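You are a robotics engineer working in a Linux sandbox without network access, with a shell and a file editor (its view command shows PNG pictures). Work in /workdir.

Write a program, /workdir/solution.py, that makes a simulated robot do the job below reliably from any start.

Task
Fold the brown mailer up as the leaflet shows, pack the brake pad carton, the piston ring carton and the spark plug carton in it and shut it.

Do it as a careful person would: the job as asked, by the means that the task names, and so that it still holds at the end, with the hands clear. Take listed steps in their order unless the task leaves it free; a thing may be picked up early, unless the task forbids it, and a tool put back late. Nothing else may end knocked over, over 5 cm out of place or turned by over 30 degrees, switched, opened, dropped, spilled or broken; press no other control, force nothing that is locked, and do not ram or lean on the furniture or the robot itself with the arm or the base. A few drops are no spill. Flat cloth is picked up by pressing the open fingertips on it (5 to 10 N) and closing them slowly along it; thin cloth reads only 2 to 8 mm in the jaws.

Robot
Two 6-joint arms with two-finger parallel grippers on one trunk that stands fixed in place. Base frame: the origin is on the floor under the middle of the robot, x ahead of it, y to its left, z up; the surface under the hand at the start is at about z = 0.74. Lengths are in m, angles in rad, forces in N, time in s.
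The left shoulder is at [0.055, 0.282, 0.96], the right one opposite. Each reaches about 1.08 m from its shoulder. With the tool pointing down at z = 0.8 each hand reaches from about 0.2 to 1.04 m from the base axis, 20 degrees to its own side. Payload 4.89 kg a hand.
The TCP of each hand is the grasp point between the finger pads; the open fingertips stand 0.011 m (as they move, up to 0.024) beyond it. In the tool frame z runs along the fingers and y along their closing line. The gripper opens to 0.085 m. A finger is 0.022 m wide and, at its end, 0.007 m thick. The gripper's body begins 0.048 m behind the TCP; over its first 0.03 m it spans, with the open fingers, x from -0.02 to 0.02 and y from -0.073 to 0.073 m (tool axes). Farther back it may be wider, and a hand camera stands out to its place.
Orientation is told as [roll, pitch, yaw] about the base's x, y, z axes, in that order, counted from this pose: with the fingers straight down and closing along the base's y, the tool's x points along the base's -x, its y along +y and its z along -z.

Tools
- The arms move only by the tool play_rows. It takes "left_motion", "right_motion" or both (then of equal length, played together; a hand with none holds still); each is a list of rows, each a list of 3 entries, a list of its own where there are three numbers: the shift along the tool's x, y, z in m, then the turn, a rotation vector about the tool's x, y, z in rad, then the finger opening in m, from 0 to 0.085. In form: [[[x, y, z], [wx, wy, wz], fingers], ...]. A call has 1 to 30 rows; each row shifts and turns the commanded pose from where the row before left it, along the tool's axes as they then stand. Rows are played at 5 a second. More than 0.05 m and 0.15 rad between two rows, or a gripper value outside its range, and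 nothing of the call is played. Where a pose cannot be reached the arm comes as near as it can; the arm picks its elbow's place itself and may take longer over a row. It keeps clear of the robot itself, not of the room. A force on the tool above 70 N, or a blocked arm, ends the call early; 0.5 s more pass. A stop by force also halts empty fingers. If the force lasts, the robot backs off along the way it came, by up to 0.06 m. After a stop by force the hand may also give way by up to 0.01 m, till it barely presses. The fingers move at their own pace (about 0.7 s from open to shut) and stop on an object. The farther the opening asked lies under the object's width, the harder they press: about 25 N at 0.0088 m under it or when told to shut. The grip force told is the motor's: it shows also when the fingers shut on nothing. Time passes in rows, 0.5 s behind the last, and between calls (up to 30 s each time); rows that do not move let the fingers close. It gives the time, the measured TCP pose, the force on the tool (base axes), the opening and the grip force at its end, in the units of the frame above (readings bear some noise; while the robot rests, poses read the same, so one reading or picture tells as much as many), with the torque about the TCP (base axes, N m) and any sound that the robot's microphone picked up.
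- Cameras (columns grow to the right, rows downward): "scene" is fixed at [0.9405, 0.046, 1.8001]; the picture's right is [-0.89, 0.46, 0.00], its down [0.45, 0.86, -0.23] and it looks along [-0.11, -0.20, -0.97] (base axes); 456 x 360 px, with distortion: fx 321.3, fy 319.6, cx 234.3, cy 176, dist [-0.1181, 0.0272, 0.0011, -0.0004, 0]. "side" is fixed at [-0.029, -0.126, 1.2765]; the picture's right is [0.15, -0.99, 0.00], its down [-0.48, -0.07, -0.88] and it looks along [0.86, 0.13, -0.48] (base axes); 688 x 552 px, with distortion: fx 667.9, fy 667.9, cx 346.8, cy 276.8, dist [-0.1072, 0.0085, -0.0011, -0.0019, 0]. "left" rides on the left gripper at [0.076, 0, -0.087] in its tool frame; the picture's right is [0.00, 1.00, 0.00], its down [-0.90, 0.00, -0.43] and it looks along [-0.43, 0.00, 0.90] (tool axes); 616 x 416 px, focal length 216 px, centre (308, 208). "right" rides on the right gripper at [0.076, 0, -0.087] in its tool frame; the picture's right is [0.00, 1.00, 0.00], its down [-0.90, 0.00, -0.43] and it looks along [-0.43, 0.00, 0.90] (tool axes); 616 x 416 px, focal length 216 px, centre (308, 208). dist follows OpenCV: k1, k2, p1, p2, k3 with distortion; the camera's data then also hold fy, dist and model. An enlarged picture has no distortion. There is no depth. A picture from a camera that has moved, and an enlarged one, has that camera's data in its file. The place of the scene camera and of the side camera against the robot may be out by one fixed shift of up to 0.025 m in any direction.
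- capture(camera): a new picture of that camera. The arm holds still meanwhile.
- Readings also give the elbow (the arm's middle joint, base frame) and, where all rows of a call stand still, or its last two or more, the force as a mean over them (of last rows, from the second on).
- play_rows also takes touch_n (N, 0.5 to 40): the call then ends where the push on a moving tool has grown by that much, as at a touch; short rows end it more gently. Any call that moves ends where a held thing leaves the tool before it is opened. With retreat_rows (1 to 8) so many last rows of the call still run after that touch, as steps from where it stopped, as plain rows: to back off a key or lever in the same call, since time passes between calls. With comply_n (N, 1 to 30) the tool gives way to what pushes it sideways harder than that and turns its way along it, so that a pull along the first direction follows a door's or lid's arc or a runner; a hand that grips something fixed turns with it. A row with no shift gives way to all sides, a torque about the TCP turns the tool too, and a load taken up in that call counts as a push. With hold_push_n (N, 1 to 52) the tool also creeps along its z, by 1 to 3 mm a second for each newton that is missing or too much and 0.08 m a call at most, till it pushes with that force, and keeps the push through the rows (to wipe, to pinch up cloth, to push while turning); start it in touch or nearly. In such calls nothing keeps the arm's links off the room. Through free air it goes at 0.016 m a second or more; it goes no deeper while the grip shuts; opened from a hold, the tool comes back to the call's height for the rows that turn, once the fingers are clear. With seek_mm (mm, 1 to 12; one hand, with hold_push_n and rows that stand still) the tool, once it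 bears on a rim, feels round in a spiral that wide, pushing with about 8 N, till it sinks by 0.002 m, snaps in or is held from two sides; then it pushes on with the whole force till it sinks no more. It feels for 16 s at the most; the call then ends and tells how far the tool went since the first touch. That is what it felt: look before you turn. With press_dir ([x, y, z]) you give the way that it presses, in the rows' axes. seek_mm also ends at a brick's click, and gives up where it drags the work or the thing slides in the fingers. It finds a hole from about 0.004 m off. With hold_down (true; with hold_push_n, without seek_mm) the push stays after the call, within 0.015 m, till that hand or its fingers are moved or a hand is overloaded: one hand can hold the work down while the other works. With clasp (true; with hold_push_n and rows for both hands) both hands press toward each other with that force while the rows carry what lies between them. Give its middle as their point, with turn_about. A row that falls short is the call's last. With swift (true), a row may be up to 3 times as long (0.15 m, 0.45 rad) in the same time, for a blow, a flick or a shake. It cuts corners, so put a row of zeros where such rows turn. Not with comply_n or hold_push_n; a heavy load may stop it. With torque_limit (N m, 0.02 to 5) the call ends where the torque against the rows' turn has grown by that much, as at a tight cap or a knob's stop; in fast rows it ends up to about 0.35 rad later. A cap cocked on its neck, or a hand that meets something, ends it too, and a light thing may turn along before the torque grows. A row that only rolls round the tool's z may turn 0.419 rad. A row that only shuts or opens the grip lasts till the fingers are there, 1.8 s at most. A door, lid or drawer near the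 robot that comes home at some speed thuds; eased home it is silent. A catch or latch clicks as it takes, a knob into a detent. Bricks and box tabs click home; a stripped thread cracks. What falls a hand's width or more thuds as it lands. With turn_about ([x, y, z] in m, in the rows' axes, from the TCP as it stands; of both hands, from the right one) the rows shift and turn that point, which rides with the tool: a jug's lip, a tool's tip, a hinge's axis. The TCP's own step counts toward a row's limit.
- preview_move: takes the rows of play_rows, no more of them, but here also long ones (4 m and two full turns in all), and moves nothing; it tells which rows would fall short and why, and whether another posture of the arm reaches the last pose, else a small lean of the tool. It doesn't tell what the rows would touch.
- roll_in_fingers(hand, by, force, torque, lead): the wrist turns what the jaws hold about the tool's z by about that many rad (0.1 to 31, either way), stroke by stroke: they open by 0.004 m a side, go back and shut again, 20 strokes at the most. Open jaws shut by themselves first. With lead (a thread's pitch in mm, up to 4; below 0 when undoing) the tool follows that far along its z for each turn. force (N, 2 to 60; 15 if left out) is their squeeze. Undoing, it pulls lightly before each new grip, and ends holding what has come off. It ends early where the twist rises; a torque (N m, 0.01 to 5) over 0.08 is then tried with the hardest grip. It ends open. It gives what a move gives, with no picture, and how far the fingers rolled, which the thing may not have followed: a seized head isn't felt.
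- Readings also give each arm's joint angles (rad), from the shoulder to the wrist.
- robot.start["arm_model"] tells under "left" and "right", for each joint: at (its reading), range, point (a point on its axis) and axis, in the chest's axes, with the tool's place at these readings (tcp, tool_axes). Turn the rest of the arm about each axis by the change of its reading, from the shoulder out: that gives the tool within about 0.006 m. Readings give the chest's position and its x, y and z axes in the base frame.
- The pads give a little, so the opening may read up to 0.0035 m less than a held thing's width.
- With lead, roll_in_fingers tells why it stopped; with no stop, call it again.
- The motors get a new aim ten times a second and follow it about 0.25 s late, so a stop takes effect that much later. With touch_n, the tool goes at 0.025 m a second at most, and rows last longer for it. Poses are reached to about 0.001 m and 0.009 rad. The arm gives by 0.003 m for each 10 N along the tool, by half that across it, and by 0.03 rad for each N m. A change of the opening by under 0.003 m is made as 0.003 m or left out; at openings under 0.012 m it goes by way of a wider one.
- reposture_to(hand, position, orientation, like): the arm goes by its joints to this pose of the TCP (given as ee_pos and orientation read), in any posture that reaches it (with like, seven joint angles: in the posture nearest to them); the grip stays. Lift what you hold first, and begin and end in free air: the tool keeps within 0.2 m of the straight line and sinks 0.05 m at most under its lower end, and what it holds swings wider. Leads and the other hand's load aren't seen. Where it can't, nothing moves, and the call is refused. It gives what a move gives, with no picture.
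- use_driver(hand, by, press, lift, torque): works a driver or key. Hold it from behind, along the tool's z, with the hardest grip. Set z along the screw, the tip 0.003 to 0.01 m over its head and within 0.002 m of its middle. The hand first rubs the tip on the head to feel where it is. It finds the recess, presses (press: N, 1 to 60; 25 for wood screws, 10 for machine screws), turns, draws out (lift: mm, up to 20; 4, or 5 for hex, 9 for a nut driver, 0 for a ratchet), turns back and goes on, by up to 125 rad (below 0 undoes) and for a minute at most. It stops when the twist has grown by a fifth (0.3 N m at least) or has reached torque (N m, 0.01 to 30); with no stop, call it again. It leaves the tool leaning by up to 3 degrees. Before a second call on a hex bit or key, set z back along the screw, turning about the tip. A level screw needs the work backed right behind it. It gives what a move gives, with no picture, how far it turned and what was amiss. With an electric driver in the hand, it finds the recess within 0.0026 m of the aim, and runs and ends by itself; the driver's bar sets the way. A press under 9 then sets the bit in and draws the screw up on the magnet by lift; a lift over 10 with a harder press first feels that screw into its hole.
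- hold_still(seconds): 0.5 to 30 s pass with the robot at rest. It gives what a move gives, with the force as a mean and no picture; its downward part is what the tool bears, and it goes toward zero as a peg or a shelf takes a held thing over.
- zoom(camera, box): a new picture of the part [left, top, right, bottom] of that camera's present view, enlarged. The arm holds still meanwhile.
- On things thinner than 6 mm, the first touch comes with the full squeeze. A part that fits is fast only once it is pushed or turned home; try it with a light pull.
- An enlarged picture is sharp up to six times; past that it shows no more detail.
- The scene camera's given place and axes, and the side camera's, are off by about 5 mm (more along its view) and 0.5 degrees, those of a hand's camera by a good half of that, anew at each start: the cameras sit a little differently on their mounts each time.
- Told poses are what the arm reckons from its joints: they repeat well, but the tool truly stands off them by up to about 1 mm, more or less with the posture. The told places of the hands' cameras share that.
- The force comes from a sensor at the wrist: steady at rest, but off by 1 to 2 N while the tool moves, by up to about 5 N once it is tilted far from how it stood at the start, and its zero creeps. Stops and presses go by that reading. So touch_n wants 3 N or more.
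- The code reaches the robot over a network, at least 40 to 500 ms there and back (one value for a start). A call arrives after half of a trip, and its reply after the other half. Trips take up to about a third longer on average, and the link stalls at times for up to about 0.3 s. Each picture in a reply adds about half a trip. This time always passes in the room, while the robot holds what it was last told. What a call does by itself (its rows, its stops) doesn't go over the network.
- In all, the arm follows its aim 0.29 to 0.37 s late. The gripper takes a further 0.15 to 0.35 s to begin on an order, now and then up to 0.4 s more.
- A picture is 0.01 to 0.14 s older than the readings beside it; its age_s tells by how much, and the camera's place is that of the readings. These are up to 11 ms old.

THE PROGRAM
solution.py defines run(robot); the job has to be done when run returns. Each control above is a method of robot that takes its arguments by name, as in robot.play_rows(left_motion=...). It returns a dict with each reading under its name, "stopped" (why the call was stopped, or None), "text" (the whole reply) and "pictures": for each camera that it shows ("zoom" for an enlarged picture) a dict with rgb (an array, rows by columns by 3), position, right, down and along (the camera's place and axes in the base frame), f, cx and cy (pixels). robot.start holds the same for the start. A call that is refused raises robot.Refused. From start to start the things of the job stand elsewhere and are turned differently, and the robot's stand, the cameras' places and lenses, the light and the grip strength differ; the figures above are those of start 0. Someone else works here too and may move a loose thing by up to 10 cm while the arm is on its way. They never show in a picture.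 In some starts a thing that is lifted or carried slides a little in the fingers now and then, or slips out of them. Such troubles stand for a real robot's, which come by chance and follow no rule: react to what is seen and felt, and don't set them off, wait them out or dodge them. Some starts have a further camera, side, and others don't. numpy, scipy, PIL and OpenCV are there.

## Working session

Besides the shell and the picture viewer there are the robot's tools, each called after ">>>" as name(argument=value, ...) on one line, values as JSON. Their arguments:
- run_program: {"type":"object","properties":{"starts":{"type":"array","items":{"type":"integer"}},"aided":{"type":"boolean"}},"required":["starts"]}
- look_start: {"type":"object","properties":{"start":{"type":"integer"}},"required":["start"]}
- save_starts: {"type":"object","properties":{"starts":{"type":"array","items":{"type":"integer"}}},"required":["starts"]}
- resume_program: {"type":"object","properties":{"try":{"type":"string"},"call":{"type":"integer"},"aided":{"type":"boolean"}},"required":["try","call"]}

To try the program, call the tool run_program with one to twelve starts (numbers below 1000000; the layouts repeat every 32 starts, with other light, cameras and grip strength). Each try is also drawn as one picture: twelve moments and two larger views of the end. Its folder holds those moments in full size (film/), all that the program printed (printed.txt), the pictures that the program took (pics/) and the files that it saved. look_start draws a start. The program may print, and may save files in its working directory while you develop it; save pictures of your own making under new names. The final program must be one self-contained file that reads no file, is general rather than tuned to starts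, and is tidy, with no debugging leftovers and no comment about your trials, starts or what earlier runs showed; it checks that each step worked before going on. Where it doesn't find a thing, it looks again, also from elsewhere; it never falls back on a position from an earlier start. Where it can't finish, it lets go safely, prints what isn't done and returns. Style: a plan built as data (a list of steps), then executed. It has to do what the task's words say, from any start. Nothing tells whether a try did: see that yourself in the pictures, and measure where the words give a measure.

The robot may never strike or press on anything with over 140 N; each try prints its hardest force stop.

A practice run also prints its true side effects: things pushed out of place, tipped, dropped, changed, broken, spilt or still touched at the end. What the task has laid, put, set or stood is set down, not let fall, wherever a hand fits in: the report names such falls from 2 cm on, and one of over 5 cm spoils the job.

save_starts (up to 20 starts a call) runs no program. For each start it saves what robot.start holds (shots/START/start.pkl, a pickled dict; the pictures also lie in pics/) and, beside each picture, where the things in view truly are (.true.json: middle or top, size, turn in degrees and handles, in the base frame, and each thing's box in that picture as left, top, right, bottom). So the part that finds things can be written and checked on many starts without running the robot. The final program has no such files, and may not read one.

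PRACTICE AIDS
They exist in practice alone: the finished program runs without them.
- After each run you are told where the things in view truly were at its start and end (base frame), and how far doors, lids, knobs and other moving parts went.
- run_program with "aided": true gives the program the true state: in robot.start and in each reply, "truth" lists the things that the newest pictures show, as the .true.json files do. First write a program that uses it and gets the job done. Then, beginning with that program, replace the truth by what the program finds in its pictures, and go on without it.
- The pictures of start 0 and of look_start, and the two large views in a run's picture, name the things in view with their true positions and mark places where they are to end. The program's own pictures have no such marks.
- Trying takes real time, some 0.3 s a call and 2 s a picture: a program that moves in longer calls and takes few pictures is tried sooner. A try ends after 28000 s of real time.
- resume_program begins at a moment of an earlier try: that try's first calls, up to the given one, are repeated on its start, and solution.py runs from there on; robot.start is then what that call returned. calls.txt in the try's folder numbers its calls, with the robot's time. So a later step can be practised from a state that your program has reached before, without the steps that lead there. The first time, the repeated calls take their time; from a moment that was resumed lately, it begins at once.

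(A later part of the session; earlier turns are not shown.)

```bash
cd /workdir && cat src/c_plan.py
```

```text
# --------------------------------------------------------------------------- poses in the mailer frame

LID_HINGE = np.array([0, 59.7, 54.5])
LID_LENGTH = 114.4


def standby(side):
    return hand_pose((215 * side, 60, 130), -90, (12 * side, 0))


def on_floor(z):
    return hand_pose((-42, 5, z), -90, gap=70)


def on_blank(y, z):
    """Spread fingertips that come low from the front, so that the lid can swing over them."""
    return hand_pose((0, y, z), -90, (0, -38 if y < -50 else -58), 85, part=(11, 0, 0))


def under_lid(angle):
    x, radius, azimuth, *lean = blend([(22, -107, 125, 180, -52, 0), (45, -107, 120, 165, -55, 8),
                                       (65, -100, 110, 135, -55, 22), (85, -75, 100, 105, -52, 18),
                                       (110, -60, 90, 90, -45, 5), (140, -60, 85, 90, -38, 0)], angle)
    return hand_pose((x, 59 + radius * cos(angle), radius * sin(angle)), azimuth, lean, part=(-11, 0, 0))


def under_front_wall(angle):
    y, z = place((59, HALF_CARD, angle), (43, -HALF_CARD))
    return hand_pose((55, -y, z), -90, (0, -45), part=(-11, 0, 0))


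def behind_ear(side, wall, slope, angle, spare=0):
    """At an ear, bent by `angle`, of the front or back wall that stands at `slope`."""
    end = 1 if wall == "back" else -1
    x, inward = place((95, 0, angle), (40, -12 - spare))
    y, z = place((59, HALF_CARD, slope), (24, inward))
    outward, back = blend([(0, 28, 10), (60, 30, -10), (100, 25, -22), (150, 12, -22)], angle) \
        if wall == "back" else (10, 0.6 * (slope - 90))
    return hand_pose((x * side, y * end, z), 90 - 90 * side, (outward * side, back))


def on_front_wall(angle, gap=0):
    return hand_pose((55, -59 - 14 * cos(angle), HALF_CARD + 14 * sin(angle)), 0, (0, angle - 90), gap)


def on_ears(x, z, gap):
    return hand_pose((x, 0, z), 0, gap=gap)


def at_side(side, x, z, lean=50, gap=0):
    """Coming from one side, with the inner fingertip at a point."""
    return hand_pose((x * side, 0, z), -90, (lean * side, 0), gap, part=(0, side * gap / 2, 0))


def under_side_wall(side, angle):
    return at_side(side, *place((98.3, HALF_CARD, angle), (96, -8)))


def on_lining(side, angle, radius, lean, gap):
    return at_side(side, *place((98.3, 54.5, angle), (3, radius)), lean, gap)


def astride(side, x, z, gap=0):
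    return hand_pose((x * side, 0, z), -90, gap=gap)


def on_left_wall(z):
    return hand_pose((-103, -10, z), 180, (-25, 0), 50)


def tipped(angle):
    """The direction that lies tipped by an angle from straight up toward the front."""
    return np.array([0, -sin(angle), cos(angle)])


def on_tuck(side, lid=0, tuck=0, gap=0, out=14):
    point = LID_HINGE + (40 * side, 0, 0) + LID_LENGTH * tipped(lid) + out * tipped(lid + tuck)
    return hand_pose(point, 90 - 90 * side, (0, -lid - tuck), gap)


def behind_wing(side, angle, spare=0):
    x, forward = place((87, 0, angle), (30, -HALF_CARD - spare))
    outward, back = blend([(0, 15, 15), (90, 30, -12), (175, 22, -32)], angle)
    direction = np.array([-side * sin(angle), -cos(angle), 0])
    return pushing(LID_HINGE + (x * side, -forward, 72), direction, 90 - 90 * side, (outward * side, back))


def on_lid(lid, inset, lean, gap):
    """The rear fingertip on the lid's outside, `inset` from the tuck flap's crease."""
    point = LID_HINGE + (LID_LENGTH - inset) * tipped(lid) - HALF_CARD * tipped(lid + 90)
    return hand_pose(point + gap / 2 * tipped(90 - lean), 0, (0, lean), gap)


def on_lid_and_tuck(lid, tuck, gap):
    """The rear fingertip on the lid and the front one on the tuck flap."""
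    crease = LID_HINGE + LID_LENGTH * tipped(lid)
    point = crease + 30 * tipped(lid + tuck) - HALF_CARD * tipped(lid + tuck + 90)
    slant = lid + np.degrees(np.arcsin(((point - crease) @ tipped(lid + 90) + HALF_CARD) / gap))
    return hand_pose(point - gap / 2 * tipped(slant), 0, (0, 90 - slant), gap)


# --------------------------------------------------------------------------- planning

EDGE_DISTANCE = 73
BALANCE = (0, 50, 0)
MARGIN = 15

# The ground that the hands pass low over while they fold the mailer.
WORK_AREA = np.array([point for point in product(range(-345, 346, 10), range(-80, 261, 10))
                      if abs(point[1]) <= 20 or abs(point[0]) <= 165])

Grasp = namedtuple("Grasp", "carton side turn lean tilt opening depth")


def blank_holds():
    """Ways to hold the flat blank between two fingertips that stand in notches of its outline."""
    wing, tuck, back, front = (120.5, 121.7, 20), (98, 232.8, 35), (164, 71, 45), (164, -71, -45)
    for pair, mirror in product(((wing, wing), (wing, tuck), (wing, front), (tuck, front), (back, front)), (1, -1)):
        notches = [(x * way, y, 90 + (outward - 90) * way) for (x, y, outward), way in zip(pair, (-mirror, mirror))]
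        for left, right in (notches, notches[::-1]):
            for leans, azimuths in product(((0, 0), (0, 18), (18, 0)), product((0, 180), repeat=2)):
                yield dict(zip(HANDS, zip((left, right), azimuths, leans)))


def in_notch(hold, side, spot, out=0, z=0):
    notch, azimuth, lean = hold[side]
    pose = hand_pose((out - 11 + 3 * sin(lean), 0, z), azimuth, (-lean, 0), part=(-11 * cos(azimuth), 0, 0))
    return place_pose(compose(spot, notch), pose)


HOLDS = sorted(blank_holds(), key=lambda hold: hold[LEFT][2] + hold[RIGHT][2])
ENTRY = 26
HELD_BLANK = np.vstack([BLANK, *(place(notch, (ENTRY + 4, 0)) for notch in {hold[LEFT][0] for hold in HOLDS})])


def on_carton(grasp, spot, lift=0, gap=None):
    """The pose that holds a carton `lift` above a spot, or stands there with another gap."""
    lowest = 3 + 11 * sin(grasp.lean) + (grasp.opening / 2 + 6.5) * sin(abs(grasp.tilt))
    z = max(grasp.carton.height - grasp.depth, lowest) + lift
    pose = hand_pose((0, 0, z), 0, (grasp.lean, grasp.tilt), gap or grasp.carton.width)
    return place_pose(compose(spot, (0, 0, grasp.turn)), pose)


def rim_points(slabs):
    return np.concatenate([np.linspace(top, np.roll(top, 1, axis=0), 12).reshape(-1, 3) for _, top in slabs])


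def arm_spheres(side, pose):
    """Spheres (x, y, z, radius) around hand and forearm at a base-frame pose, and the reach to spare."""
    axes, base, half = tool_axes(pose), ARM_BASE[side], pose[6] / 2
    wrist = pose[:3] - (242 + tip_offset(pose[6])) * axes[:, 2]
    swing = heading(wrist - base) - side * np.degrees(np.arcsin(134 / max(np.hypot(*(wrist - base)[:2]), 134)))
    ahead, outward = np.array([cos(swing), sin(swing), 0]), side * np.array([sin(swing), -cos(swing), 0])
    link = side * np.cross(outward, axes[:, 2])
    link /= np.linalg.norm(link)
    joint = wrist - 100 * link + 134 * outward
    stretch = np.linalg.norm(joint - base)
    rise = heading([(joint - base) @ ahead, (joint - base)[2]]) \
        + np.degrees(np.arccos(min((425 ** 2 + stretch ** 2 - 392 ** 2) / (850 * stretch), 1)))
    elbow = base + 425 * (ahead * cos(rise) + (0, 0, sin(rise)))
    twist = np.degrees(np.arccos(np.clip(-link @ axes[:, 0], -1, 1)))
    platform = np.hypot(max(joint[0] - 160, 0), max(joint[2] - 800, 0)) - 66

    hand = np.array([(x, way * (half + 5.5), -back, 7) for x, way, back in product((-4, 4), (-1, 1), (7, 18, 30))]
                    + [(0, way * y, -back, size) for way in (-1, 1) for y, back, size in ((half + 17, 50, 15), (42, 86, 22))]
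                    + [(80, 0, -122, 22), (-40, 0, -125, 18), (0, 0, -150, 40)])
    hand[:, :3] = hand[:, :3] @ axes.T + pose[:3]
    arm = np.vstack([wrist, wrist - 100 * link, joint - 60 * outward, joint + 58 * outward, np.linspace(joint, elbow, 7)])
    return np.vstack([hand, np.c_[arm, np.full(len(arm), 42)]]), min(817 - stretch, stretch - 130, platform, 3 * (175 - twist))


class Site:
    """What is known to stand on the table, and what the arms can do among it."""

    def __init__(self, hands):
        self.hands = hands
        self.leaflet = self.mailer = self.work = None
        self.folds, self.cartons = {}, {}

    def clearance(self, points):
        """How far points are from the leaflet and from the wall behind the table."""
        x, y, z = points[:, :3].T
        left, right, front = self.leaflet
        return np.minimum(np.max([left - x, x - right, front + z / 4 - y], axis=0), TABLE[1] + 20 - y)

    def arm(self, side, pose):
        """An arm's spheres at a pose, and its room to spare against its limits and the fixed things."""
        spheres, reach = arm_spheres(side, self.hands.to_base(pose))
        spheres = place(inverse(self.hands.table), spheres) - (0, 0, self.hands.table_height, 0)
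        return spheres, min(reach, (self.clearance(spheres) - spheres[:, 3]).min()) - MARGIN

    def outline(self, carton):
        return place(self.cartons[carton], rim_points(carton_shape(carton)))

    def work_spot(self):
        """Where to fold: square to the table, with the front wall over its edge, in reach of both arms."""
        hardest = ((LEFT, under_lid(22)), (LEFT, under_lid(85)), (LEFT, at_side(LEFT, 245, 10)), (LEFT, on_tuck(LEFT)),
                   (RIGHT, at_side(RIGHT, 245, 10)), (RIGHT, shifted(behind_wing(RIGHT, 0, 15), x=30)), (RIGHT, standby(RIGHT)),
                   (RIGHT, on_blank(-EDGE_DISTANCE - 28, -11)), (RIGHT, on_blank(-18, 0)))

        def merit(spot):
            room = min(self.arm(side, place_pose(spot, pose))[1] for side, pose in hardest)
            return min(room, 20) - abs(spot[0] - place(self.mailer, BALANCE)[0]) / 100

        return max((np.array([x, EDGE_DISTANCE, 0.0]) for x in range(240, TABLE[0] - 240, 5)), key=merit)

    def swept(self, route):
        """The ground that the blank passes over on a route, and that the work then needs."""
        return np.concatenate([place(spot, HELD_BLANK) for spot in route] + [place(self.work, WORK_AREA)])

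    def in_the_way(self, route):
        swept = self.swept(route)
        return [carton for carton in self.cartons if cdist(self.outline(carton)[::3, :2], swept).min() < 22]

    def routes(self):
        """Chains of spots that lead the blank to the work spot: straight there, or turning it on the way."""
        start, goal = compose(self.mailer, BALANCE), compose(self.work, BALANCE)
        turning = [start[:2], *product(goal[0] + np.arange(-120, 81, 40), (150, 190, 230))]
        for stops in [(start, goal)] + [(start, np.r_[at, start[2]], np.r_[at, 0], goal) for at in turning]:
            legs = [np.linspace(a, b, int(np.abs((b - a) / (20, 20, 6)).max() + 1.9))[1:] for a, b in zip(stops, stops[1:])]
            yield [compose(middle, inverse(BALANCE)) for middle in np.vstack([start, *legs])]

    def effort(self, route):
        room = [self.clearance(np.c_[place(spot, BLANK), np.zeros(len(BLANK))]).min() for spot in route]
        return len(route) + 25 * len(self.in_the_way(route)) + 20 * max(0, min(room[0], 2 * MARGIN) - min(room))

    def strokes(self, route):
        """Splits a route into holds and the spots that each leads through. Empty if the arms can't follow it."""
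        @cache
        def finger(side, grip, index):
            pose, entry = (in_notch({side: grip}, side, route[index], out, 50) for out in (0, ENTRY))
            spheres, room = self.arm(side, pose)
            return pose[:2], spheres, min(room, self.arm(side, entry)[1], *(pose[:2] - MARGIN), *(entry[:2] - 5))

        def possible(hold, index):
            (left_tip, left, left_room), (right_tip, right, right_room) = (finger(*each, index) for each in hold.items())
            crossed = (right_tip - left_tip) @ (cos(-30), sin(-30)) < 60
            return min(left_room, right_room) > 0 and not crossed \
                and (cdist(left[:, :3], right[:, :3]) - left[:, 3:] - right[:, 3]).min() > 3 * MARGIN

        strokes, first = [], 0
        while first < len(route) - 1:
            ends = [next((k for k in range(first, len(route)) if not possible(hold, k)), len(route)) for hold in HOLDS]
            if max(ends) < first + 2:
                return []
            strokes.append((HOLDS[np.argmax(ends)], route[first:max(ends)]))
            first = max(ends) - 1
        return strokes

    def way_to_work(self):
        """The easiest route that the arms can follow, and its first stroke."""
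        for route in sorted(self.routes(), key=self.effort):
            for stroke in self.strokes(route):
                return route, stroke
        raise Trouble("there is no room to slide the mailer")

    def side_of(self, spot):
        return RIGHT if spot[0] > self.work[0] else LEFT

    def grasp(self, carton, depth):
        """The best way to take a carton by its long sides."""
        spot = self.cartons[carton]
        side = self.side_of(spot)
        others = np.concatenate([place(self.mailer, rim_points(mailer_shape(self.folds))) - (0, 0, 8)]
                                + [self.outline(other) for other in self.cartons if other != carton])
        now = self.hands.unwound(side, self.hands.base_pose(side))[3]

        def merit(grasp):
            pose = on_carton(grasp, spot, gap=grasp.opening)
            spheres, room = self.arm(side, pose)
            free = (cdist(spheres[:, :3], others) - spheres[:, 3:]).min()
            twist = abs(self.hands.unwound(side, self.hands.to_base(pose))[3] - now)
            return 10 * min(room, 0) + 6 * min(free, 4) + grasp.opening - grasp.lean - 5 * abs(grasp.tilt) - twist / 20

        turns = range(0, 360, 90 if carton.length == carton.width else 180)
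        return max((Grasp(carton, side, turn, lean, tilt, carton.width + spare, depth)
                    for turn, lean, tilt, spare in product(turns, (8, 16, 24, 32), (0, -8, 8), (24, 12))), key=merit)

    def parking(self, grasp, route):
        """The nearest free spot for a carton, out of the way of a route."""
        swept = self.swept(route)[::2]
        others = [spot[:2] for carton, spot in self.cartons.items() if carton != grasp.carton]

        def merit(spot):
            room = min(self.arm(grasp.side, on_carton(grasp, spot))[1], cdist([spot[:2]], swept).min() - 80,
                       self.clearance(np.array([[*spot[:2], 0]]))[0] - 80,
                       *(np.linalg.norm(other - spot[:2]) - 115 for other in others))
            return 20 * min(room, 0) - np.linalg.norm(spot[:2] - self.cartons[grasp.carton][:2])

        spots = [np.array([x, y, -90.0]) for x, y in product(*(range(55, size - 50, 25) for size in TABLE))]
        return max((spot for spot in spots if self.side_of(spot) == grasp.side), key=merit)
```

```bash
cd /workdir && cat src/d_job.py && cat dev/wrap.py && cat tools/build.py && cat dev/x1.py
```

```text
# --------------------------------------------------------------------------- the job

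def camera_pose(point, azimuth, lean=(0, 0)):
    return hand_pose(point, azimuth, lean, part=(76, 0, -111))


LOOKOUTS = (
    {LEFT: camera_pose((230, 70, 440), 90, (0, -33)), RIGHT: camera_pose((600, 50, 420), 90, (0, -33))},
    {LEFT: camera_pose((100, 280, 400), 180, (-10, 0)), RIGHT: camera_pose((640, 60, 400), -90, (-15, -10))},
)


class Job:
    """The steps of the work. Each begins and ends with the hands clear of the mailer."""

    def __init__(self, robot):
        self.robot = robot
        self.hands = Hands(robot)
        self.site = Site(self.hands)
        self.mounts = {side: np.zeros(6) for side in HANDS}

    # Looking

    def views(self, *sides):
        return [View(self.robot.capture(camera=HANDS[side])["pictures"][HANDS[side]], self.hands, self.mounts[side])
                for side in sides or HANDS]

    def views_from(self, poses):
        self.hands.frame = np.zeros(3)
        self.hands.move_both({side: [pose] for side, pose in poses.items()})
        return self.views()

    def views_of_blank(self):
        x, y, _ = place(self.site.mailer, BALANCE)
        return self.views_from({LEFT: camera_pose((x - 200, min(y, 300), 300), 180, (-10, 0)),
                                RIGHT: camera_pose((min(x + 130, 620), max(y - 170, 20), 300), -60)})

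    def see_mailer(self, views):
        """Finds the mailer anew near where it was, with the creases that have been bent."""
        site = self.site
        fit = match(views, "card", mailer_shape, site.mailer, site.folds, tuple(site.folds))
        site.mailer, site.folds = fit.spot, fit.folds
        return disagreement(views, fit)

    def see_cartons(self, views, cartons=CARTONS):
        """Notes where the views show cartons, and returns those that they don't show."""
        spots = {carton: find_carton(views, carton) for carton in cartons}
        self.site.cartons.update({carton: spot for carton, spot in spots.items() if spot is not None})
        return [carton for carton, spot in spots.items() if spot is None]

    def search(self, cartons):
        for poses in LOOKOUTS:
            cartons = cartons and self.see_cartons(self.views_from(poses), cartons)
        if cartons:
            raise Trouble(f"the {cartons[0].name} is not in sight")

    def survey(self):
        hands, site = self.hands, self.site
        hands.table = np.zeros(3)
        hands.table = find_table(View(self.robot.capture(camera="scene")["pictures"]["scene"], hands, np.zeros(6)))
        views = self.views_from(LOOKOUTS[0])
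        site.mailer = find_blank(views)
        views += self.views_of_blank()
        spot = match(views, "card", mailer_shape, site.mailer, calibrate=True).spot
        corner = find_corner(views)
        hands.table, site.mailer = compose(hands.table, corner), compose(inverse(corner), spot)
        site.leaflet = find_leaflet(views)
        site.work = site.work_spot()
        self.search(self.see_cartons(views))

    def back_off(self):
        """Opens the fingers and draws low hands back the way that they point."""
        hands = self.hands
        low = {side: with_gap(hands.pose(side), max(hands.gap(side), 25)) for side in HANDS
               if hands.pose(side)[2] < 100 or abs(hands.pose(side)[0]) < 100}
        if low:
            hands.move_both({side: [pose, None, None, shifted(pose, *-65 * tool_axes(pose)[:, 2])] for side, pose in low.items()})

    def stand_by(self):
        """Takes both hands to the mailer's sides and looks at it."""
        hands = self.hands
        hands.frame = self.site.mailer
        paths = {}
        for side in HANDS:
            pose = hands.pose(side)
            raised = at_height(pose, max(pose[2], 95))
            paths[side] = [raised, shifted(raised, x=side * max(0, 215 - side * pose[0])), standby(side)]
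        hands.move_both(paths)
        wrong = self.see_mailer(self.views())
        hands.frame = self.site.mailer
        return wrong

    # Cartons

    def here(self, spot):
        """A table-frame spot in the frame that the hands now move in."""
        return compose(inverse(self.hands.frame), spot)

    def past_lid(self, side, pose):
        """The pose from which a hand can reach another without meeting the raised lid."""
        return shifted(pose, x=side * max(0, 235 - side * pose[0])) if self.site.folds else pose

    def lift_over(self, spot):
        return 75 if self.site.folds and abs(spot[0]) < 170 and abs(spot[1]) < 130 else 42

    def pick_up(self, carton, depth):
        hands, site = self.hands, self.site
        for look in range(5):
            grasp, spot = site.grasp(carton, depth), self.here(site.cartons[carton])
            side, over = grasp.side, on_carton(grasp, spot, self.lift_over(spot) + 10, grasp.opening)
            off = hands.pose(side) - over
            if look and np.linalg.norm(off[:3]) < 10 and abs(wrap(off[3])) < 10:
                break
            hands.move(side, *([self.past_lid(side, over)] if look == 0 else []), over)
            if carton in self.see_cartons(self.views(side)):
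                del site.cartons[carton]
                raise Trouble(f"the {carton.name} is no longer where it was")
        else:
            raise Trouble(f"the {carton.name} can't be made out well")
        hands.move(side, on_carton(grasp, spot, depth + 6, grasp.opening))
        if hands.move(side, on_carton(grasp, spot, 0, grasp.opening), touch_n=8):
            raise Trouble(f"a finger met something beside the {carton.name}")
        hands.squeeze[side] = 10
        hands.move(side, on_carton(grasp, spot), None, None)
        if abs(hands.gap(side) - carton.width) > 6:
            raise Slipped(f"the fingers missed the {carton.name}")
        hands.move(side, on_carton(grasp, spot, self.lift_over(spot)), step=15)
        return grasp._replace(turn=0, tilt=0, depth=carton.height - on_carton(grasp, spot)[2])

    def set_down(self, grasp, spot, ground=0):
        hands, side, carton = self.hands, grasp.side, grasp.carton
        if abs(hands.gap(side) - carton.width) > 6:
            raise Slipped(f"the {carton.name} slipped from the fingers")
        hands.move(side, on_carton(grasp, spot, ground - 0.5), touch_n=5)
        pose = with_gap(hands.pose(side), carton.width + 4)
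        hands.squeeze[side] = 0
        hands.move(side, pose, None, None)
        hands.move(side, at_height(pose, 30), at_height(pose, 85), step=20)

    def park(self, carton, route):
        self.hands.frame = np.zeros(3)
        grasp = self.pick_up(carton, 17)
        spot = self.site.parking(grasp, route)
        self.hands.move(grasp.side, on_carton(grasp, spot, self.lift_over(spot)), on_carton(grasp, spot, 20), step=30)
        self.set_down(grasp, spot)
        self.site.cartons[carton] = spot

    # The flat blank

    def slide(self, hold, spots):
        """Sets two fingertips on the table in notches of the blank and leads it through spots."""
        hands, site = self.hands, self.site
        hands.frame = np.zeros(3)
        hands.move_both({side: [in_notch(hold, side, spots[0], ENTRY, z) for z in (70, 50)] for side in HANDS})
        self.see_mailer(self.views())
        if np.abs(compose(inverse(spots[0]), site.mailer)).max() > 8:
            return
        spots = [site.mailer, *spots[1:]]
        hands.move_both({side: [in_notch(hold, side, spots[0], ENTRY, 28)] for side in HANDS})
        for side in HANDS:
            hands.move(side, in_notch(hold, side, spots[0], ENTRY, 5), in_notch(hold, side, spots[0], ENTRY, -8), touch_n=4)
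        heights = [(hands.pose(side, measured=True) - in_notch(hold, side, spots[0]))[2] for side in HANDS]
        if np.ptp(heights) > 2.2:
            raise Trouble("a fingertip did not come down on the table")
        z = np.mean(heights)
        hands.move_both({side: [in_notch(hold, side, spots[0], out, z) for out in (ENTRY, 0)] + [None] for side in HANDS}, step=7)
        hands.move_both({side: [in_notch(hold, side, spot, 0, z) for spot in spots] + [None] for side in HANDS}, step=22)
        hands.move_both({side: [in_notch(hold, side, spots[-1], 5, z), None, in_notch(hold, side, spots[-1], 5, 55)]
                         for side in HANDS})
        site.mailer = spots[-1]

    def bring_to_edge(self):
        site = self.site
        for _ in range(12):
            placed = (np.abs(compose(inverse(site.work), site.mailer)) < (12, 5, 2)).all()
            route, stroke = ([site.mailer], None) if placed else site.way_to_work()
            cartons = site.in_the_way(route)
            if cartons:
                self.park(cartons[0], route)
            elif placed:
                return
            else:
                self.slide(*stroke)
            views = self.views_of_blank()
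            self.see_mailer(views)
            self.see_cartons(views)
        raise Trouble("the mailer does not come to lie at the table's edge")

    # Walls

    def raise_back_wall(self):
        """Pressing the overhang down lifts the lid's end, so that a finger gets under it."""
        hands, overhang = self.hands, -self.site.mailer[1] - 28
        hands.move_both({LEFT: [shifted(under_lid(22), x=-40, z=30), shifted(under_lid(22), x=-36)],
                         RIGHT: [on_blank(overhang, 50), on_blank(overhang, 6)]})
        hands.move(RIGHT, on_blank(overhang, -11), None, step=3)
        hands.move(LEFT, under_lid(22), step=15)
        hands.move(RIGHT, on_blank(overhang, -1), step=2)
        hands.move(RIGHT, on_blank(overhang, 25), on_blank(-18, 25), on_blank(-18, 12), on_blank(-18, 5), step=20)
        hands.hold_down(RIGHT, 22)
        hands.move(LEFT, *map(under_lid, (33, 45, 55, 65, 75, 85)), None, step=15)
        hands.move(LEFT, *map(under_lid, (97, 110, 120, 130, 139)), None, step=15)
        hands.move(LEFT, *map(under_lid, (125, 110, 97, 85, 75, 65)), shifted(under_lid(60), x=-80, z=20), step=25)
        hands.ease_off(RIGHT)

    def hold_floor(self):
        self.hands.move(LEFT, hand_pose((-190, -10, 115), -90, gap=70), on_floor(85), on_floor(5))
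        self.hands.hold_down(LEFT, 25)

    def raise_front_wall(self):
        hands, below = self.hands, shifted(under_front_wall(0), y=2, z=-8)
        self.hold_floor()
        hands.move(RIGHT, shifted(below, 60, -35, 60), shifted(below, y=-30), None, below)
        hands.move(RIGHT, *map(under_front_wall, (0, 15, 30, 45)), None, step=8)
        hands.move(RIGHT, *map(under_front_wall, (60, 75, 90, 105, 120, 130, 143)), None, None, step=12)
        hands.move(RIGHT, *map(under_front_wall, (120, 100, 80, 60)), shifted(under_front_wall(60), 0, -30, 50), step=25)
        hands.move(RIGHT, shifted(standby(RIGHT), y=-110))
        hands.ease_off(LEFT)

    def sweep_ears(self, side, front_slope):
        hands = self.hands
        back = partial(behind_ear, side, "back", self.site.folds["back"])
        front = partial(behind_ear, side, "front", front_slope)
        sweep = (*range(0, 136, 15), 172)
        hands.move(side, shifted(back(0, 16), x=32 * side, z=15), back(0, 16))
        hands.move(side, *map(back, sweep), None)
        hands.move(side, *map(back, (135, 110, 85)), shifted(back(70), z=50), shifted(front(0, 16), z=65), front(0, 16))
        hands.move(side, *map(front, sweep), None)
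        hands.move(side, *map(front, (135, 115)), shifted(front(100), z=55))

    def fold_right_ears(self):
        self.hold_floor()
        self.sweep_ears(RIGHT, self.site.folds["front"])
        self.hands.ease_off(LEFT)

    def fold_left_ears(self):
        self.take_front_wall()
        self.sweep_ears(LEFT, 72)
        self.leave_front_wall()

    def pinch(self, side, pose, what):
        self.hands.move(side, pose, None, None, None)
        if not 0.8 < self.hands.gap(side) < 16:
            raise Trouble(f"the fingers missed the {what}")

    def take_front_wall(self):
        slope = self.site.folds["front"]
        ready = on_front_wall(slope, 50)
        self.hands.move(RIGHT, shifted(ready, 100, -28, 95), shifted(ready, y=-28, z=70), shifted(ready, y=-3))
        self.pinch(RIGHT, on_front_wall(72), "front wall")

    def leave_front_wall(self):
        self.hands.move(RIGHT, on_front_wall(72, 40), None, None)
        self.hands.move(RIGHT, shifted(on_front_wall(72, 40), y=-25, z=70))

    def take_left_wall(self):
        self.hands.move(LEFT, shifted(astride(LEFT, 190, 120, 36), y=-10), astride(LEFT, 95, 80, 36), astride(LEFT, 95, 16, 36))
        self.pinch(LEFT, astride(LEFT, 95, 16), "left wall")

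    def get_under_side(self, side):
        """The hand that holds the box tips it, and the other slips a finger under the raised side wall."""
        hands = self.hands
        level = hands.pose(-side)
        tilted = turned(level, (0, -8 * side, 0), np.array([-99 * side, 0, 0]))
        hands.move_both({side: [at_side(side, 245, 70), at_side(side, 240, 10)], -side: [None, tilted]})
        hands.move(side, at_side(side, 194, 10), None, step=15)
        hands.move_both({side: [under_side_wall(side, 20), under_side_wall(side, 32), None], -side: [None, level]}, step=10)

    def roll_over(self, side, halfway=()):
        """Turns a raised side wall's lining over the ears and presses its tabs into the floor."""
        hands, clicks = self.hands, self.hands.clicks
        lining = partial(on_lining, side)
        hands.move(side, lining(-8, 40, 50, 55), lining(10, 40, 46, 55), lining(35, 41, 42, 55), lining(55, 44, 38, 57),
                   None, step=10)
        if halfway:
            hands.move(-side, *halfway)
        hands.move(side, lining(80, 47, 34, 60), lining(95, 49, 28, 58), lining(110, 49, 22, 53), lining(125, 49, 12, 45),
                   astride(side, 81, 20, 38), astride(side, 85, 14, 30), None, step=10)
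        z = hands.pose(side, measured=True)[2] + 1.5
        hands.move(side, astride(side, 89, z, 22), astride(side, 92.5, z + 0.5, 15), astride(side, 95, z + 1), None, None, step=10)
        hands.move(side, astride(side, 95, z + 1, 30), None, None)
        hands.move(side, astride(side, 95, z + 56, 30), astride(side, 91, 70), None, astride(side, 91, 60))
        if side == RIGHT:
            hands.move(LEFT, astride(LEFT, 95, 16, 30), None)
        hands.move(side, astride(side, 91, 46), None, step=4)
        hands.move(side, astride(side, 91, 70))
        return hands.clicks > clicks

    def crease_left_wall(self):
        hands = self.hands
        self.take_front_wall()
        self.get_under_side(LEFT)
        wall = partial(under_side_wall, LEFT)
        hands.move_both({LEFT: [*map(wall, (45, 60, 75, 92)), None], RIGHT: [on_front_wall(85)]}, step=15)
        hands.move_both({LEFT: list(map(wall, (75, 60, 45, 30, 22))), RIGHT: [None] * 4 + [on_front_wall(72)]}, step=25)
        hands.move(LEFT, at_side(LEFT, 240, 60))
        self.leave_front_wall()

    def lock_left_wall(self):
        """Pressing on the right ears holds the front and back walls upright meanwhile."""
< truncated lines 301-304 >
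..._ears(98, 51, 70), on_ears(97, 48, 58), on_ears(96, 45.5, 46),
                   on_ears(94, 42, 28), None, step=12)
        hands.move(RIGHT, on_ears(94, 37, 28), None)
        hands.move(LEFT, *(under_side_wall(LEFT, angle) for angle in range(28, 89, 12)), None, step=20)
        locked = self.roll_over(LEFT, halfway=(on_ears(94, 43, 28), None))
        hands.move(RIGHT, on_ears(94, 70, 28), step=10)
        if not locked:
            raise Trouble("the left wall's tabs did not click home")

    def lock_right_wall(self):
        self.take_left_wall()
        self.get_under_side(RIGHT)
        self.hands.move(RIGHT, *(under_side_wall(RIGHT, angle) for angle in (45, 60, 75, 88)), None, step=15)
        if not self.roll_over(RIGHT):
            raise Trouble("the right wall's tabs did not click home")

    # Packing

    def pack(self, carton, depth, x, final):
        """Sets a carton down at x, where the fingers fit in, and pushes it on to its final x."""
        hands = self.hands
        if carton not in self.site.cartons:
            self.search([carton])
            self.stand_by()
        grasp = self.pick_up(carton, depth)
        side, spot = grasp.side, np.array([x, 3, -90])
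        gate = on_carton(grasp, (235 * side, -5, -90), max(50, self.lift_over(hands.pose(side))))
        hands.move(side, self.past_lid(side, hands.pose(side)), gate, on_carton(grasp, (165 * side, -5, -90), 72),
                   on_carton(grasp, spot, 72), None, on_carton(grasp, spot, 40), step=30)
        self.set_down(grasp, spot, 2 * HALF_CARD)
        self.site.cartons[carton] = compose(self.site.mailer, (final, 3, -90))
        if final != x:
            way = np.sign(final - x)

            def finger(middle, z):
                return hand_pose((middle - way * (carton.width / 2 + 13), 3, z), -90, (0, -8))

            z = carton.height - 4
            hands.move(side, finger(x - 3.5 * way, 70), None, None, finger(x - 3.5 * way, 35))
            hands.move(side, finger(x - 3.5 * way, z), touch_n=6)
            hands.move(side, finger(final, z), None, None, finger(final - 8 * way, z), None, step=6)
            hands.move(side, finger(final - 8 * way, 85))
        hands.move(side, hand_pose((0, -10, 100), -90, (0, -8), 60))
        self.views(side)

    # The lid

    def take_tuck(self, side):
        self.hands.move(side, hand_pose((190 * side, 20, 245), 90 - 90 * side, gap=60),
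                        on_tuck(side, gap=60, out=76), on_tuck(side, gap=60))
        self.pinch(side, on_tuck(side), "lid")

    def fold_wing(self, side):
        hands, wing = self.hands, partial(behind_wing, side)
        self.take_tuck(-side)
        hands.move(side, shifted(wing(0, 15), x=30 * side), wing(0, 15))
        hands.move(side, *map(wing, (*range(0, 161, 20), 175)), None, None)
        hands.move(side, wing(150), wing(120), wing(90, 10), shifted(wing(90), x=50 * side, z=20))
        hands.move(-side, on_tuck(-side, gap=50), None, None, on_tuck(-side, gap=50, out=76))

    def hold_left_wall(self):
        self.hands.move(LEFT, shifted(on_left_wall(90), x=-40), on_left_wall(58))
        self.hands.hold_down(LEFT, 20)

    def fold_tuck(self):
        hands = self.hands
        self.hold_left_wall()
        self.take_tuck(RIGHT)
        for lid, tuck in ((-3, 25), (-6, 50), (-9, 75), (-12, 108)):
            hands.move(RIGHT, on_tuck(RIGHT, lid, tuck), None)
        hands.move(RIGHT, on_tuck(RIGHT, -5, 75), on_tuck(RIGHT, 0, 52))
        hands.move(RIGHT, on_tuck(RIGHT, 0, 52, 60), None, None, on_tuck(RIGHT, 0, 52, 60, out=80))
        hands.ease_off(LEFT)

    def shut(self):
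        """One finger brings the lid down while the other bends the tuck flap in behind the front wall."""
        hands, ready = self.hands, on_lid(-5, 12, 10, 85)
        self.hold_left_wall()
        hands.move(RIGHT, shifted(ready, 190, 0, 85), shifted(ready, z=70), ready, None)
        hands.move(RIGHT, on_lid(20, 18, 25, 85), on_lid(42, 25, 32, 85), None, step=15)
        hands.move(RIGHT, on_lid(45, 55, 32, 85), None, step=15)
        for lid, tuck, gap in ((47, 55, 74), (49, 75, 68), (51, 95, 59), (54, 116, 51), (63, 116, 51), (72, 112, 51)):
            hands.move(RIGHT, on_lid_and_tuck(lid, tuck, gap), None, step=10)
        hands.move(RIGHT, on_lid(76, 45, 0, 51), on_lid(78, 25, 0, 51), None, step=10)
        hands.move(RIGHT, on_lid(85, 25, 0, 51), None, on_lid(93, 25, 0, 51), None, step=5)
        hands.move(RIGHT, shifted(on_lid(90, 25, 0, 51), z=60), step=15)
        hands.ease_off(LEFT)

    def perform(self, step):
        step.action(self, *step.arguments)
        self.site.folds.update(step.folds)
        if step.action is not Job.survey:
            self.stand_by()


Step = namedtuple("Step", "title action arguments folds")


def boxed(name):
    return {"front": 90, "back": 90, **{f"{name} {part}": 90 for part in ("front ear", "back ear", "wall", "rim", "lining")}}


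PLAN = [
    Step("find the things", Job.survey, (), {}),
    Step("slide the mailer to the table's edge", Job.bring_to_edge, (), {}),
    Step("raise the back wall", Job.raise_back_wall, (), {"back": 66}),
    Step("raise the front wall", Job.raise_front_wall, (), {"front": 70}),
    Step("fold in the right ears", Job.fold_right_ears, (), {"right front ear": 85, "right back ear": 85}),
    Step("fold in the left ears", Job.fold_left_ears, (), {"left front ear": 85, "left back ear": 85}),
    Step("raise the left wall", Job.crease_left_wall, (), {"left wall": 42}),
    Step("roll the left wall over and lock it", Job.lock_left_wall, (), boxed("left")),
    Step("roll the right wall over and lock it", Job.lock_right_wall, (), boxed("right")),
    Step("pack the piston ring carton", Job.pack, (PISTON, 14, -27, -51), {}),
    Step("pack the brake pad carton", Job.pack, (BRAKE, 16, 29, 53), {}),
    Step("pack the spark plug carton", Job.pack, (SPARK, 9, -1, -1), {}),
    Step("fold the lid's right wing", Job.fold_wing, (RIGHT,), {"right wing": 90}),
    Step("fold the lid's left wing", Job.fold_wing, (LEFT,), {"left wing": 90}),
    Step("fold the tuck flap", Job.fold_tuck, (), {"tuck": 52}),
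    Step("shut the lid", Job.shut, (), {"lid": 90, "tuck": 90}),
]


def run(robot):
    job = Job(robot)
    for step in PLAN:
        job.perform(step)


# ===== DEV WRAPPER =====
import pickle, sys, base64, traceback
np.set_printoptions(precision=1, suppress=True, linewidth=250)
SHORT={'front wall':'F','back wall':'B','lid':'Lid','tuck flap':'T','left front ear':'LFE','right front ear':'RFE','left back ear':'LBE','right back ear':'RBE',
 'left outer wall':'LO','left wall top':'LT','left inner wall':'LI','right outer wall':'RO','right wall top':'RT','right inner wall':'RI','left lid wing':'LW','right lid wing':'RW'}
MINE={'front':'F','back':'B','lid':'Lid','tuck':'T','left front ear':'LFE','right front ear':'RFE','left back ear':'LBE','right back ear':'RBE',
 'left wall':'LO','left rim':'LT','left lining':'LI','right wall':'RO','right rim':'RT','right lining':'RI','left wing':'LW','right wing':'RW'}
def log(*a): open('log.txt','a').write(' '.join(str(x) for x in a)+'\n')
def fm(v,k=0): return ','.join(f'{x:.{k}f}' for x in v)
class Spy:
    def __init__(s,robot):
        s.r=robot; s.Refused=robot.Refused; s.start=robot.start; s.n=0; s.T={}; s.P={}; s.job=None; s.pics=[]; s.upd(robot.start); s.k=0
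    def upd(s,r): s.T.update({t['name'].replace('brown mailer ',''):t for t in r.get('truth',[])})
    def true(s,name):
        t=s.T.get(name)
        return None if t is None else compose(inverse(s.job.hands.table),np.r_[np.array(t['centre'][:2])*1000,t['yaw']])
    def angles(s,all=False):
        o=[]
        for n,a in SHORT.items():
            if n in s.T and (abs(s.T[n]['now']-s.P.get(n,0))>=2 and not all or all and abs(s.T[n]['now'])>=2):
                s.P[n]=s.T[n]['now']; o.append(f"{a}={s.P[n]:.0f}")
        m=s.job.site.mailer
        if m is not None:
            for n in ['brown mailer']+[c.name for c in CARTONS]:
                if n in s.T:
                    t=s.T[n]; k=np.r_[np.array(t['centre'])*1000,t['yaw'],t.get('tilt',0)]
                    if np.abs(k-s.P.get(n,k)).max()>1.5 or all and n[:5]=='brown':
                        o.append(f"{n[:3] if n[:5]!='brown' else ''}@{fm(compose(inverse(m),s.true(n)))}"+(f"z{k[2]-740:.0f}" if n[:5]!='brown' or k[2]>743 else '')+(f" tilt{k[4]:.0f}" if k[4] else '')); s.P[n]=k
                    s.P.setdefault(n,k)
        return ' '.join(o)
    def __getattr__(s,name):
        def call(**kw):
            r=getattr(s.r,name)(**kw); s.n+=1; s.upd(r); H=s.job.hands
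            if name=='capture': s.pics.append((kw['camera'],r['pictures'][kw['camera']])); return r
            f=sys._getframe(1)
            while f.f_code.co_name in('move','move_both'): f=f.f_back
            old,H.reply=H.reply,r; o=[]
            for side,h in HANDS.items():
                if h+'_motion' in kw:
                    m=H.pose(side,True); e=place((0,0,-H.table[2]-H.frame[2]),H.tcp(side)[0]-H.aim[side][0])
                    o.append(f"{h[0].upper()} {fm(m[:2])},{m[2]:.1f} F{fm(place((0,0,-H.table[2]-H.frame[2]),H.force(side)))} g{m[6]:.1f}"+(f"/{r[h+'_finger_force']:.0f}N" if m[6]>.5 and r[h+'_finger_force']>2 else '')+(' ERR'+fm(e) if np.linalg.norm(e)>2.5 else ''))
            H.reply=old
            extra=[l[:110] for l in r['text'].split('\n') if not l.startswith(('time','left_','right_','chest','left joints','right joints','stops so far','hardest press'))]
            extra=['touch' if 'changed by as much' in e else 'LEFT-TOOL '+e[11:24] if 'left the tool' in e else e for e in extra]
            log(f"#{s.n} {f.f_code.co_name}",*o,'|',s.angles(),*(['>>']+extra if extra else []))
            return r
        return call
_Job=Job
def _init(self,robot,_o=Job.__init__):
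    _o(self,Spy(robot)); self.robot.job=self
    if STATE:
        d=pickle.loads(base64.b64decode(STATE)); self.robot.n=d['n']; self.robot.T={**d['T'],**self.robot.T}
        self.hands.__dict__.update(d['hands']); self.site.__dict__.update(d['site']); self.mounts=d['mounts']
        self.site.cartons={c:d['cartons'][c.name] for c in CARTONS if c.name in d['cartons']}
Job.__init__=_init
def _state(self):
    return dict(n=self.robot.n,T=dict(self.robot.T),mounts=self.mounts,hands={k:v for k,v in self.hands.__dict__.items() if k in('table','table_height','frame','opening')},
                site={k:v for k,v in self.site.__dict__.items() if k not in('hands','cartons')},cartons={c.name:v for c,v in self.site.cartons.items()})
def _views(self,*sides,_o=Job.views):
    s=self.robot; s.pics=[]; v=_o(self,*sides)
    pickle.dump(dict(_state(self),pics=s.pics,step=s.k,caller=sys._getframe(1).f_code.co_name),open(f'look_{s.n:03d}.pkl','wb')); return v
Job.views=_views
def _see(self,views,*a,_o=Job.see_mailer,**k):
    r=_o(self,views,*a,**k); s=self.robot; t=s.true('brown mailer'); site=self.site; inv={v:k for k,v in SHORT.items()}
    e=compose(inverse(t),site.mailer) if t is not None else site.mailer
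    log(f'  see#{s.n} err',fm(e,1),'->',r,*[f"{MINE[n]}={a:.0f}"+(f"({s.T[inv[MINE[n]]]['now']:.0f})" if inv[MINE[n]] in s.T else '') for n,a in site.folds.items() if inv[MINE[n]] not in s.T or abs(a-s.T[inv[MINE[n]]]['now'])>3])
    if CHEAT and t is not None and np.abs(e).max()>3: site.mailer=t; log('!! used truth',fm(e,1))
    return r
Job.see_mailer=_see
def _cart(self,views,*a,_o=Job.see_cartons,**k):
    old=dict(self.site.cartons); r=_o(self,views,*a,**k); o=[]
    for c,sp in self.site.cartons.items():
        t=self.robot.true(c.name); m=90 if c.length==c.width else 180
        if sp is not old.get(c): o.append(c.colour+(' err '+fm(np.r_[sp[:2]-t[:2],(sp[2]-t[2]+m/2)%m-m/2]) if t is not None else ' '+fm(sp)))
    log(f'  cartons#{self.robot.n}',*o); return r
Job.see_cartons=_cart
def _perform(self,step,_o=Job.perform):
    s=self.robot; s.k=k=PLAN.index(step)
    if k<FIRST or k>LAST: return
    pickle.dump(_state(self),open(f'state_{k}_{s.n}.pkl','wb')); n=s.n
    try: return _o(self,step)
    except Exception as e:
        log('!!',type(e).__name__,e,'' if isinstance(e,Trouble) else traceback.format_exc()); raise
    finally: log(f'== {k} {step.title} #{n}-{s.n} t{self.hands.reply["time"]:.0f}',s.angles(True))
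Job.perform=_perform
def run(robot,_o=run):
    try: _o(robot)
    except Exception as e: log('!! END',type(e).__name__,e,'' if isinstance(e,Trouble) else traceback.format_exc())
def snap(job,name,at=(0,0,40),rad=170,cam='side'):
    s=job.robot; H=job.hands
    if not hasattr(s,'cams') or not isinstance(s.cams,dict): s.cams={}
    if cam not in s.cams:
        try: s.cams[cam]=s.capture(camera=cam)['pictures'][cam]
        except s.Refused: return snap(job,name,at,rad,'scene')
    c=s.cams[cam]; v=View(c,H,np.zeros(6)); p=place(job.site.mailer,at); u,w=v.project(p); k=c['f']*rad/v.ahead(p)[2]; Hh,Ww=c['rgb'].shape[:2]
    r=s.r.zoom(camera=cam,box=[int(max(0,u-k)),int(max(0,w-k*.78)),int(min(Ww,u+k)),int(min(Hh,w+k*.78))]); s.n+=1; s.upd(r)
    cv2.imwrite(name+'.png',r['pictures']['zoom']['rgb'][:,:,::-1]); log('  pic',name,s.angles())
"""build.py final | build.py dev [cheat] [last=K] [from=runs/NNN_startS:K]"""
import sys,glob,base64
src=''.join(open(f).read() for f in sorted(glob.glob('/workdir/src/*.py'))); A=dict((a.split('=')+[1])[:2] for a in sys.argv[1:])
if 'final' not in A:
    st,first='',0
    if 'from' in A:
        d,k=A['from'].split(':'); f=sorted(glob.glob(f'/workdir/{d}/state_{k}_*.pkl'),key=lambda f:int(f[:-4].split('_')[-1]))[0]; st=base64.b64encode(open(f,'rb').read()).decode(); first=int(k); print('resume call',f[:-4].split('_')[-1])
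    src+=open('/workdir/dev/wrap.py').read()+f"\nCHEAT={'cheat' in A}; FIRST={first}; LAST={A.get('last',99)}; STATE={st!r}\n"
    if 'extra' in A: src+=open('/workdir/dev/'+A['extra']+'.py').read()
open('/workdir/solution.py','w').write(src); compile(src,'solution.py','exec'); print(len(src.split('\n')),'lines')
def on_floor(z): return hand_pose((-45, 15, z), -90, gap=70)
def x1(self):
    hands, below = self.hands, shifted(under_front_wall(0), y=2, z=-8)
    self.hold_floor()
    def P(a,lean=45,lx=0):
        y, z = place((59, HALF_CARD, a), (45, -HALF_CARD))
        return hand_pose((68, -y, z), -90, (lx, -lean), part=(-11, 0, 0))
    below=shifted(P(0),y=3,z=-8)
    hands.move(RIGHT, shifted(below, 60, -35, 60), shifted(below, y=-30), None, below)
    hands.move(RIGHT, *map(P, (0, 15, 30, 45)), None, step=8)
    hands.move(RIGHT, *map(P, (60, 75, 90, 105, 120)),P(130,40,5),P(140,33,10), None, None, step=12)
    for a,l in((147,27),(154,20),(160,14),(167,10),(174,8),(181,8)):
        hands.move(RIGHT,P(a,l,14),None,step=10)
        if self.robot.T['front wall']['now']>153: break
    snap(self,'a')
    hands.move(RIGHT,P(150,20,14),P(135,33,10),*map(P,(120,100,80,60)),shifted(P(60), 0, -30, 50),step=20)
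    snap(self,'b')
    hands.ease_off(LEFT)
    self.robot.hold_still(seconds=10)
PLAN[3]=PLAN[3]._replace(action=x1)
```

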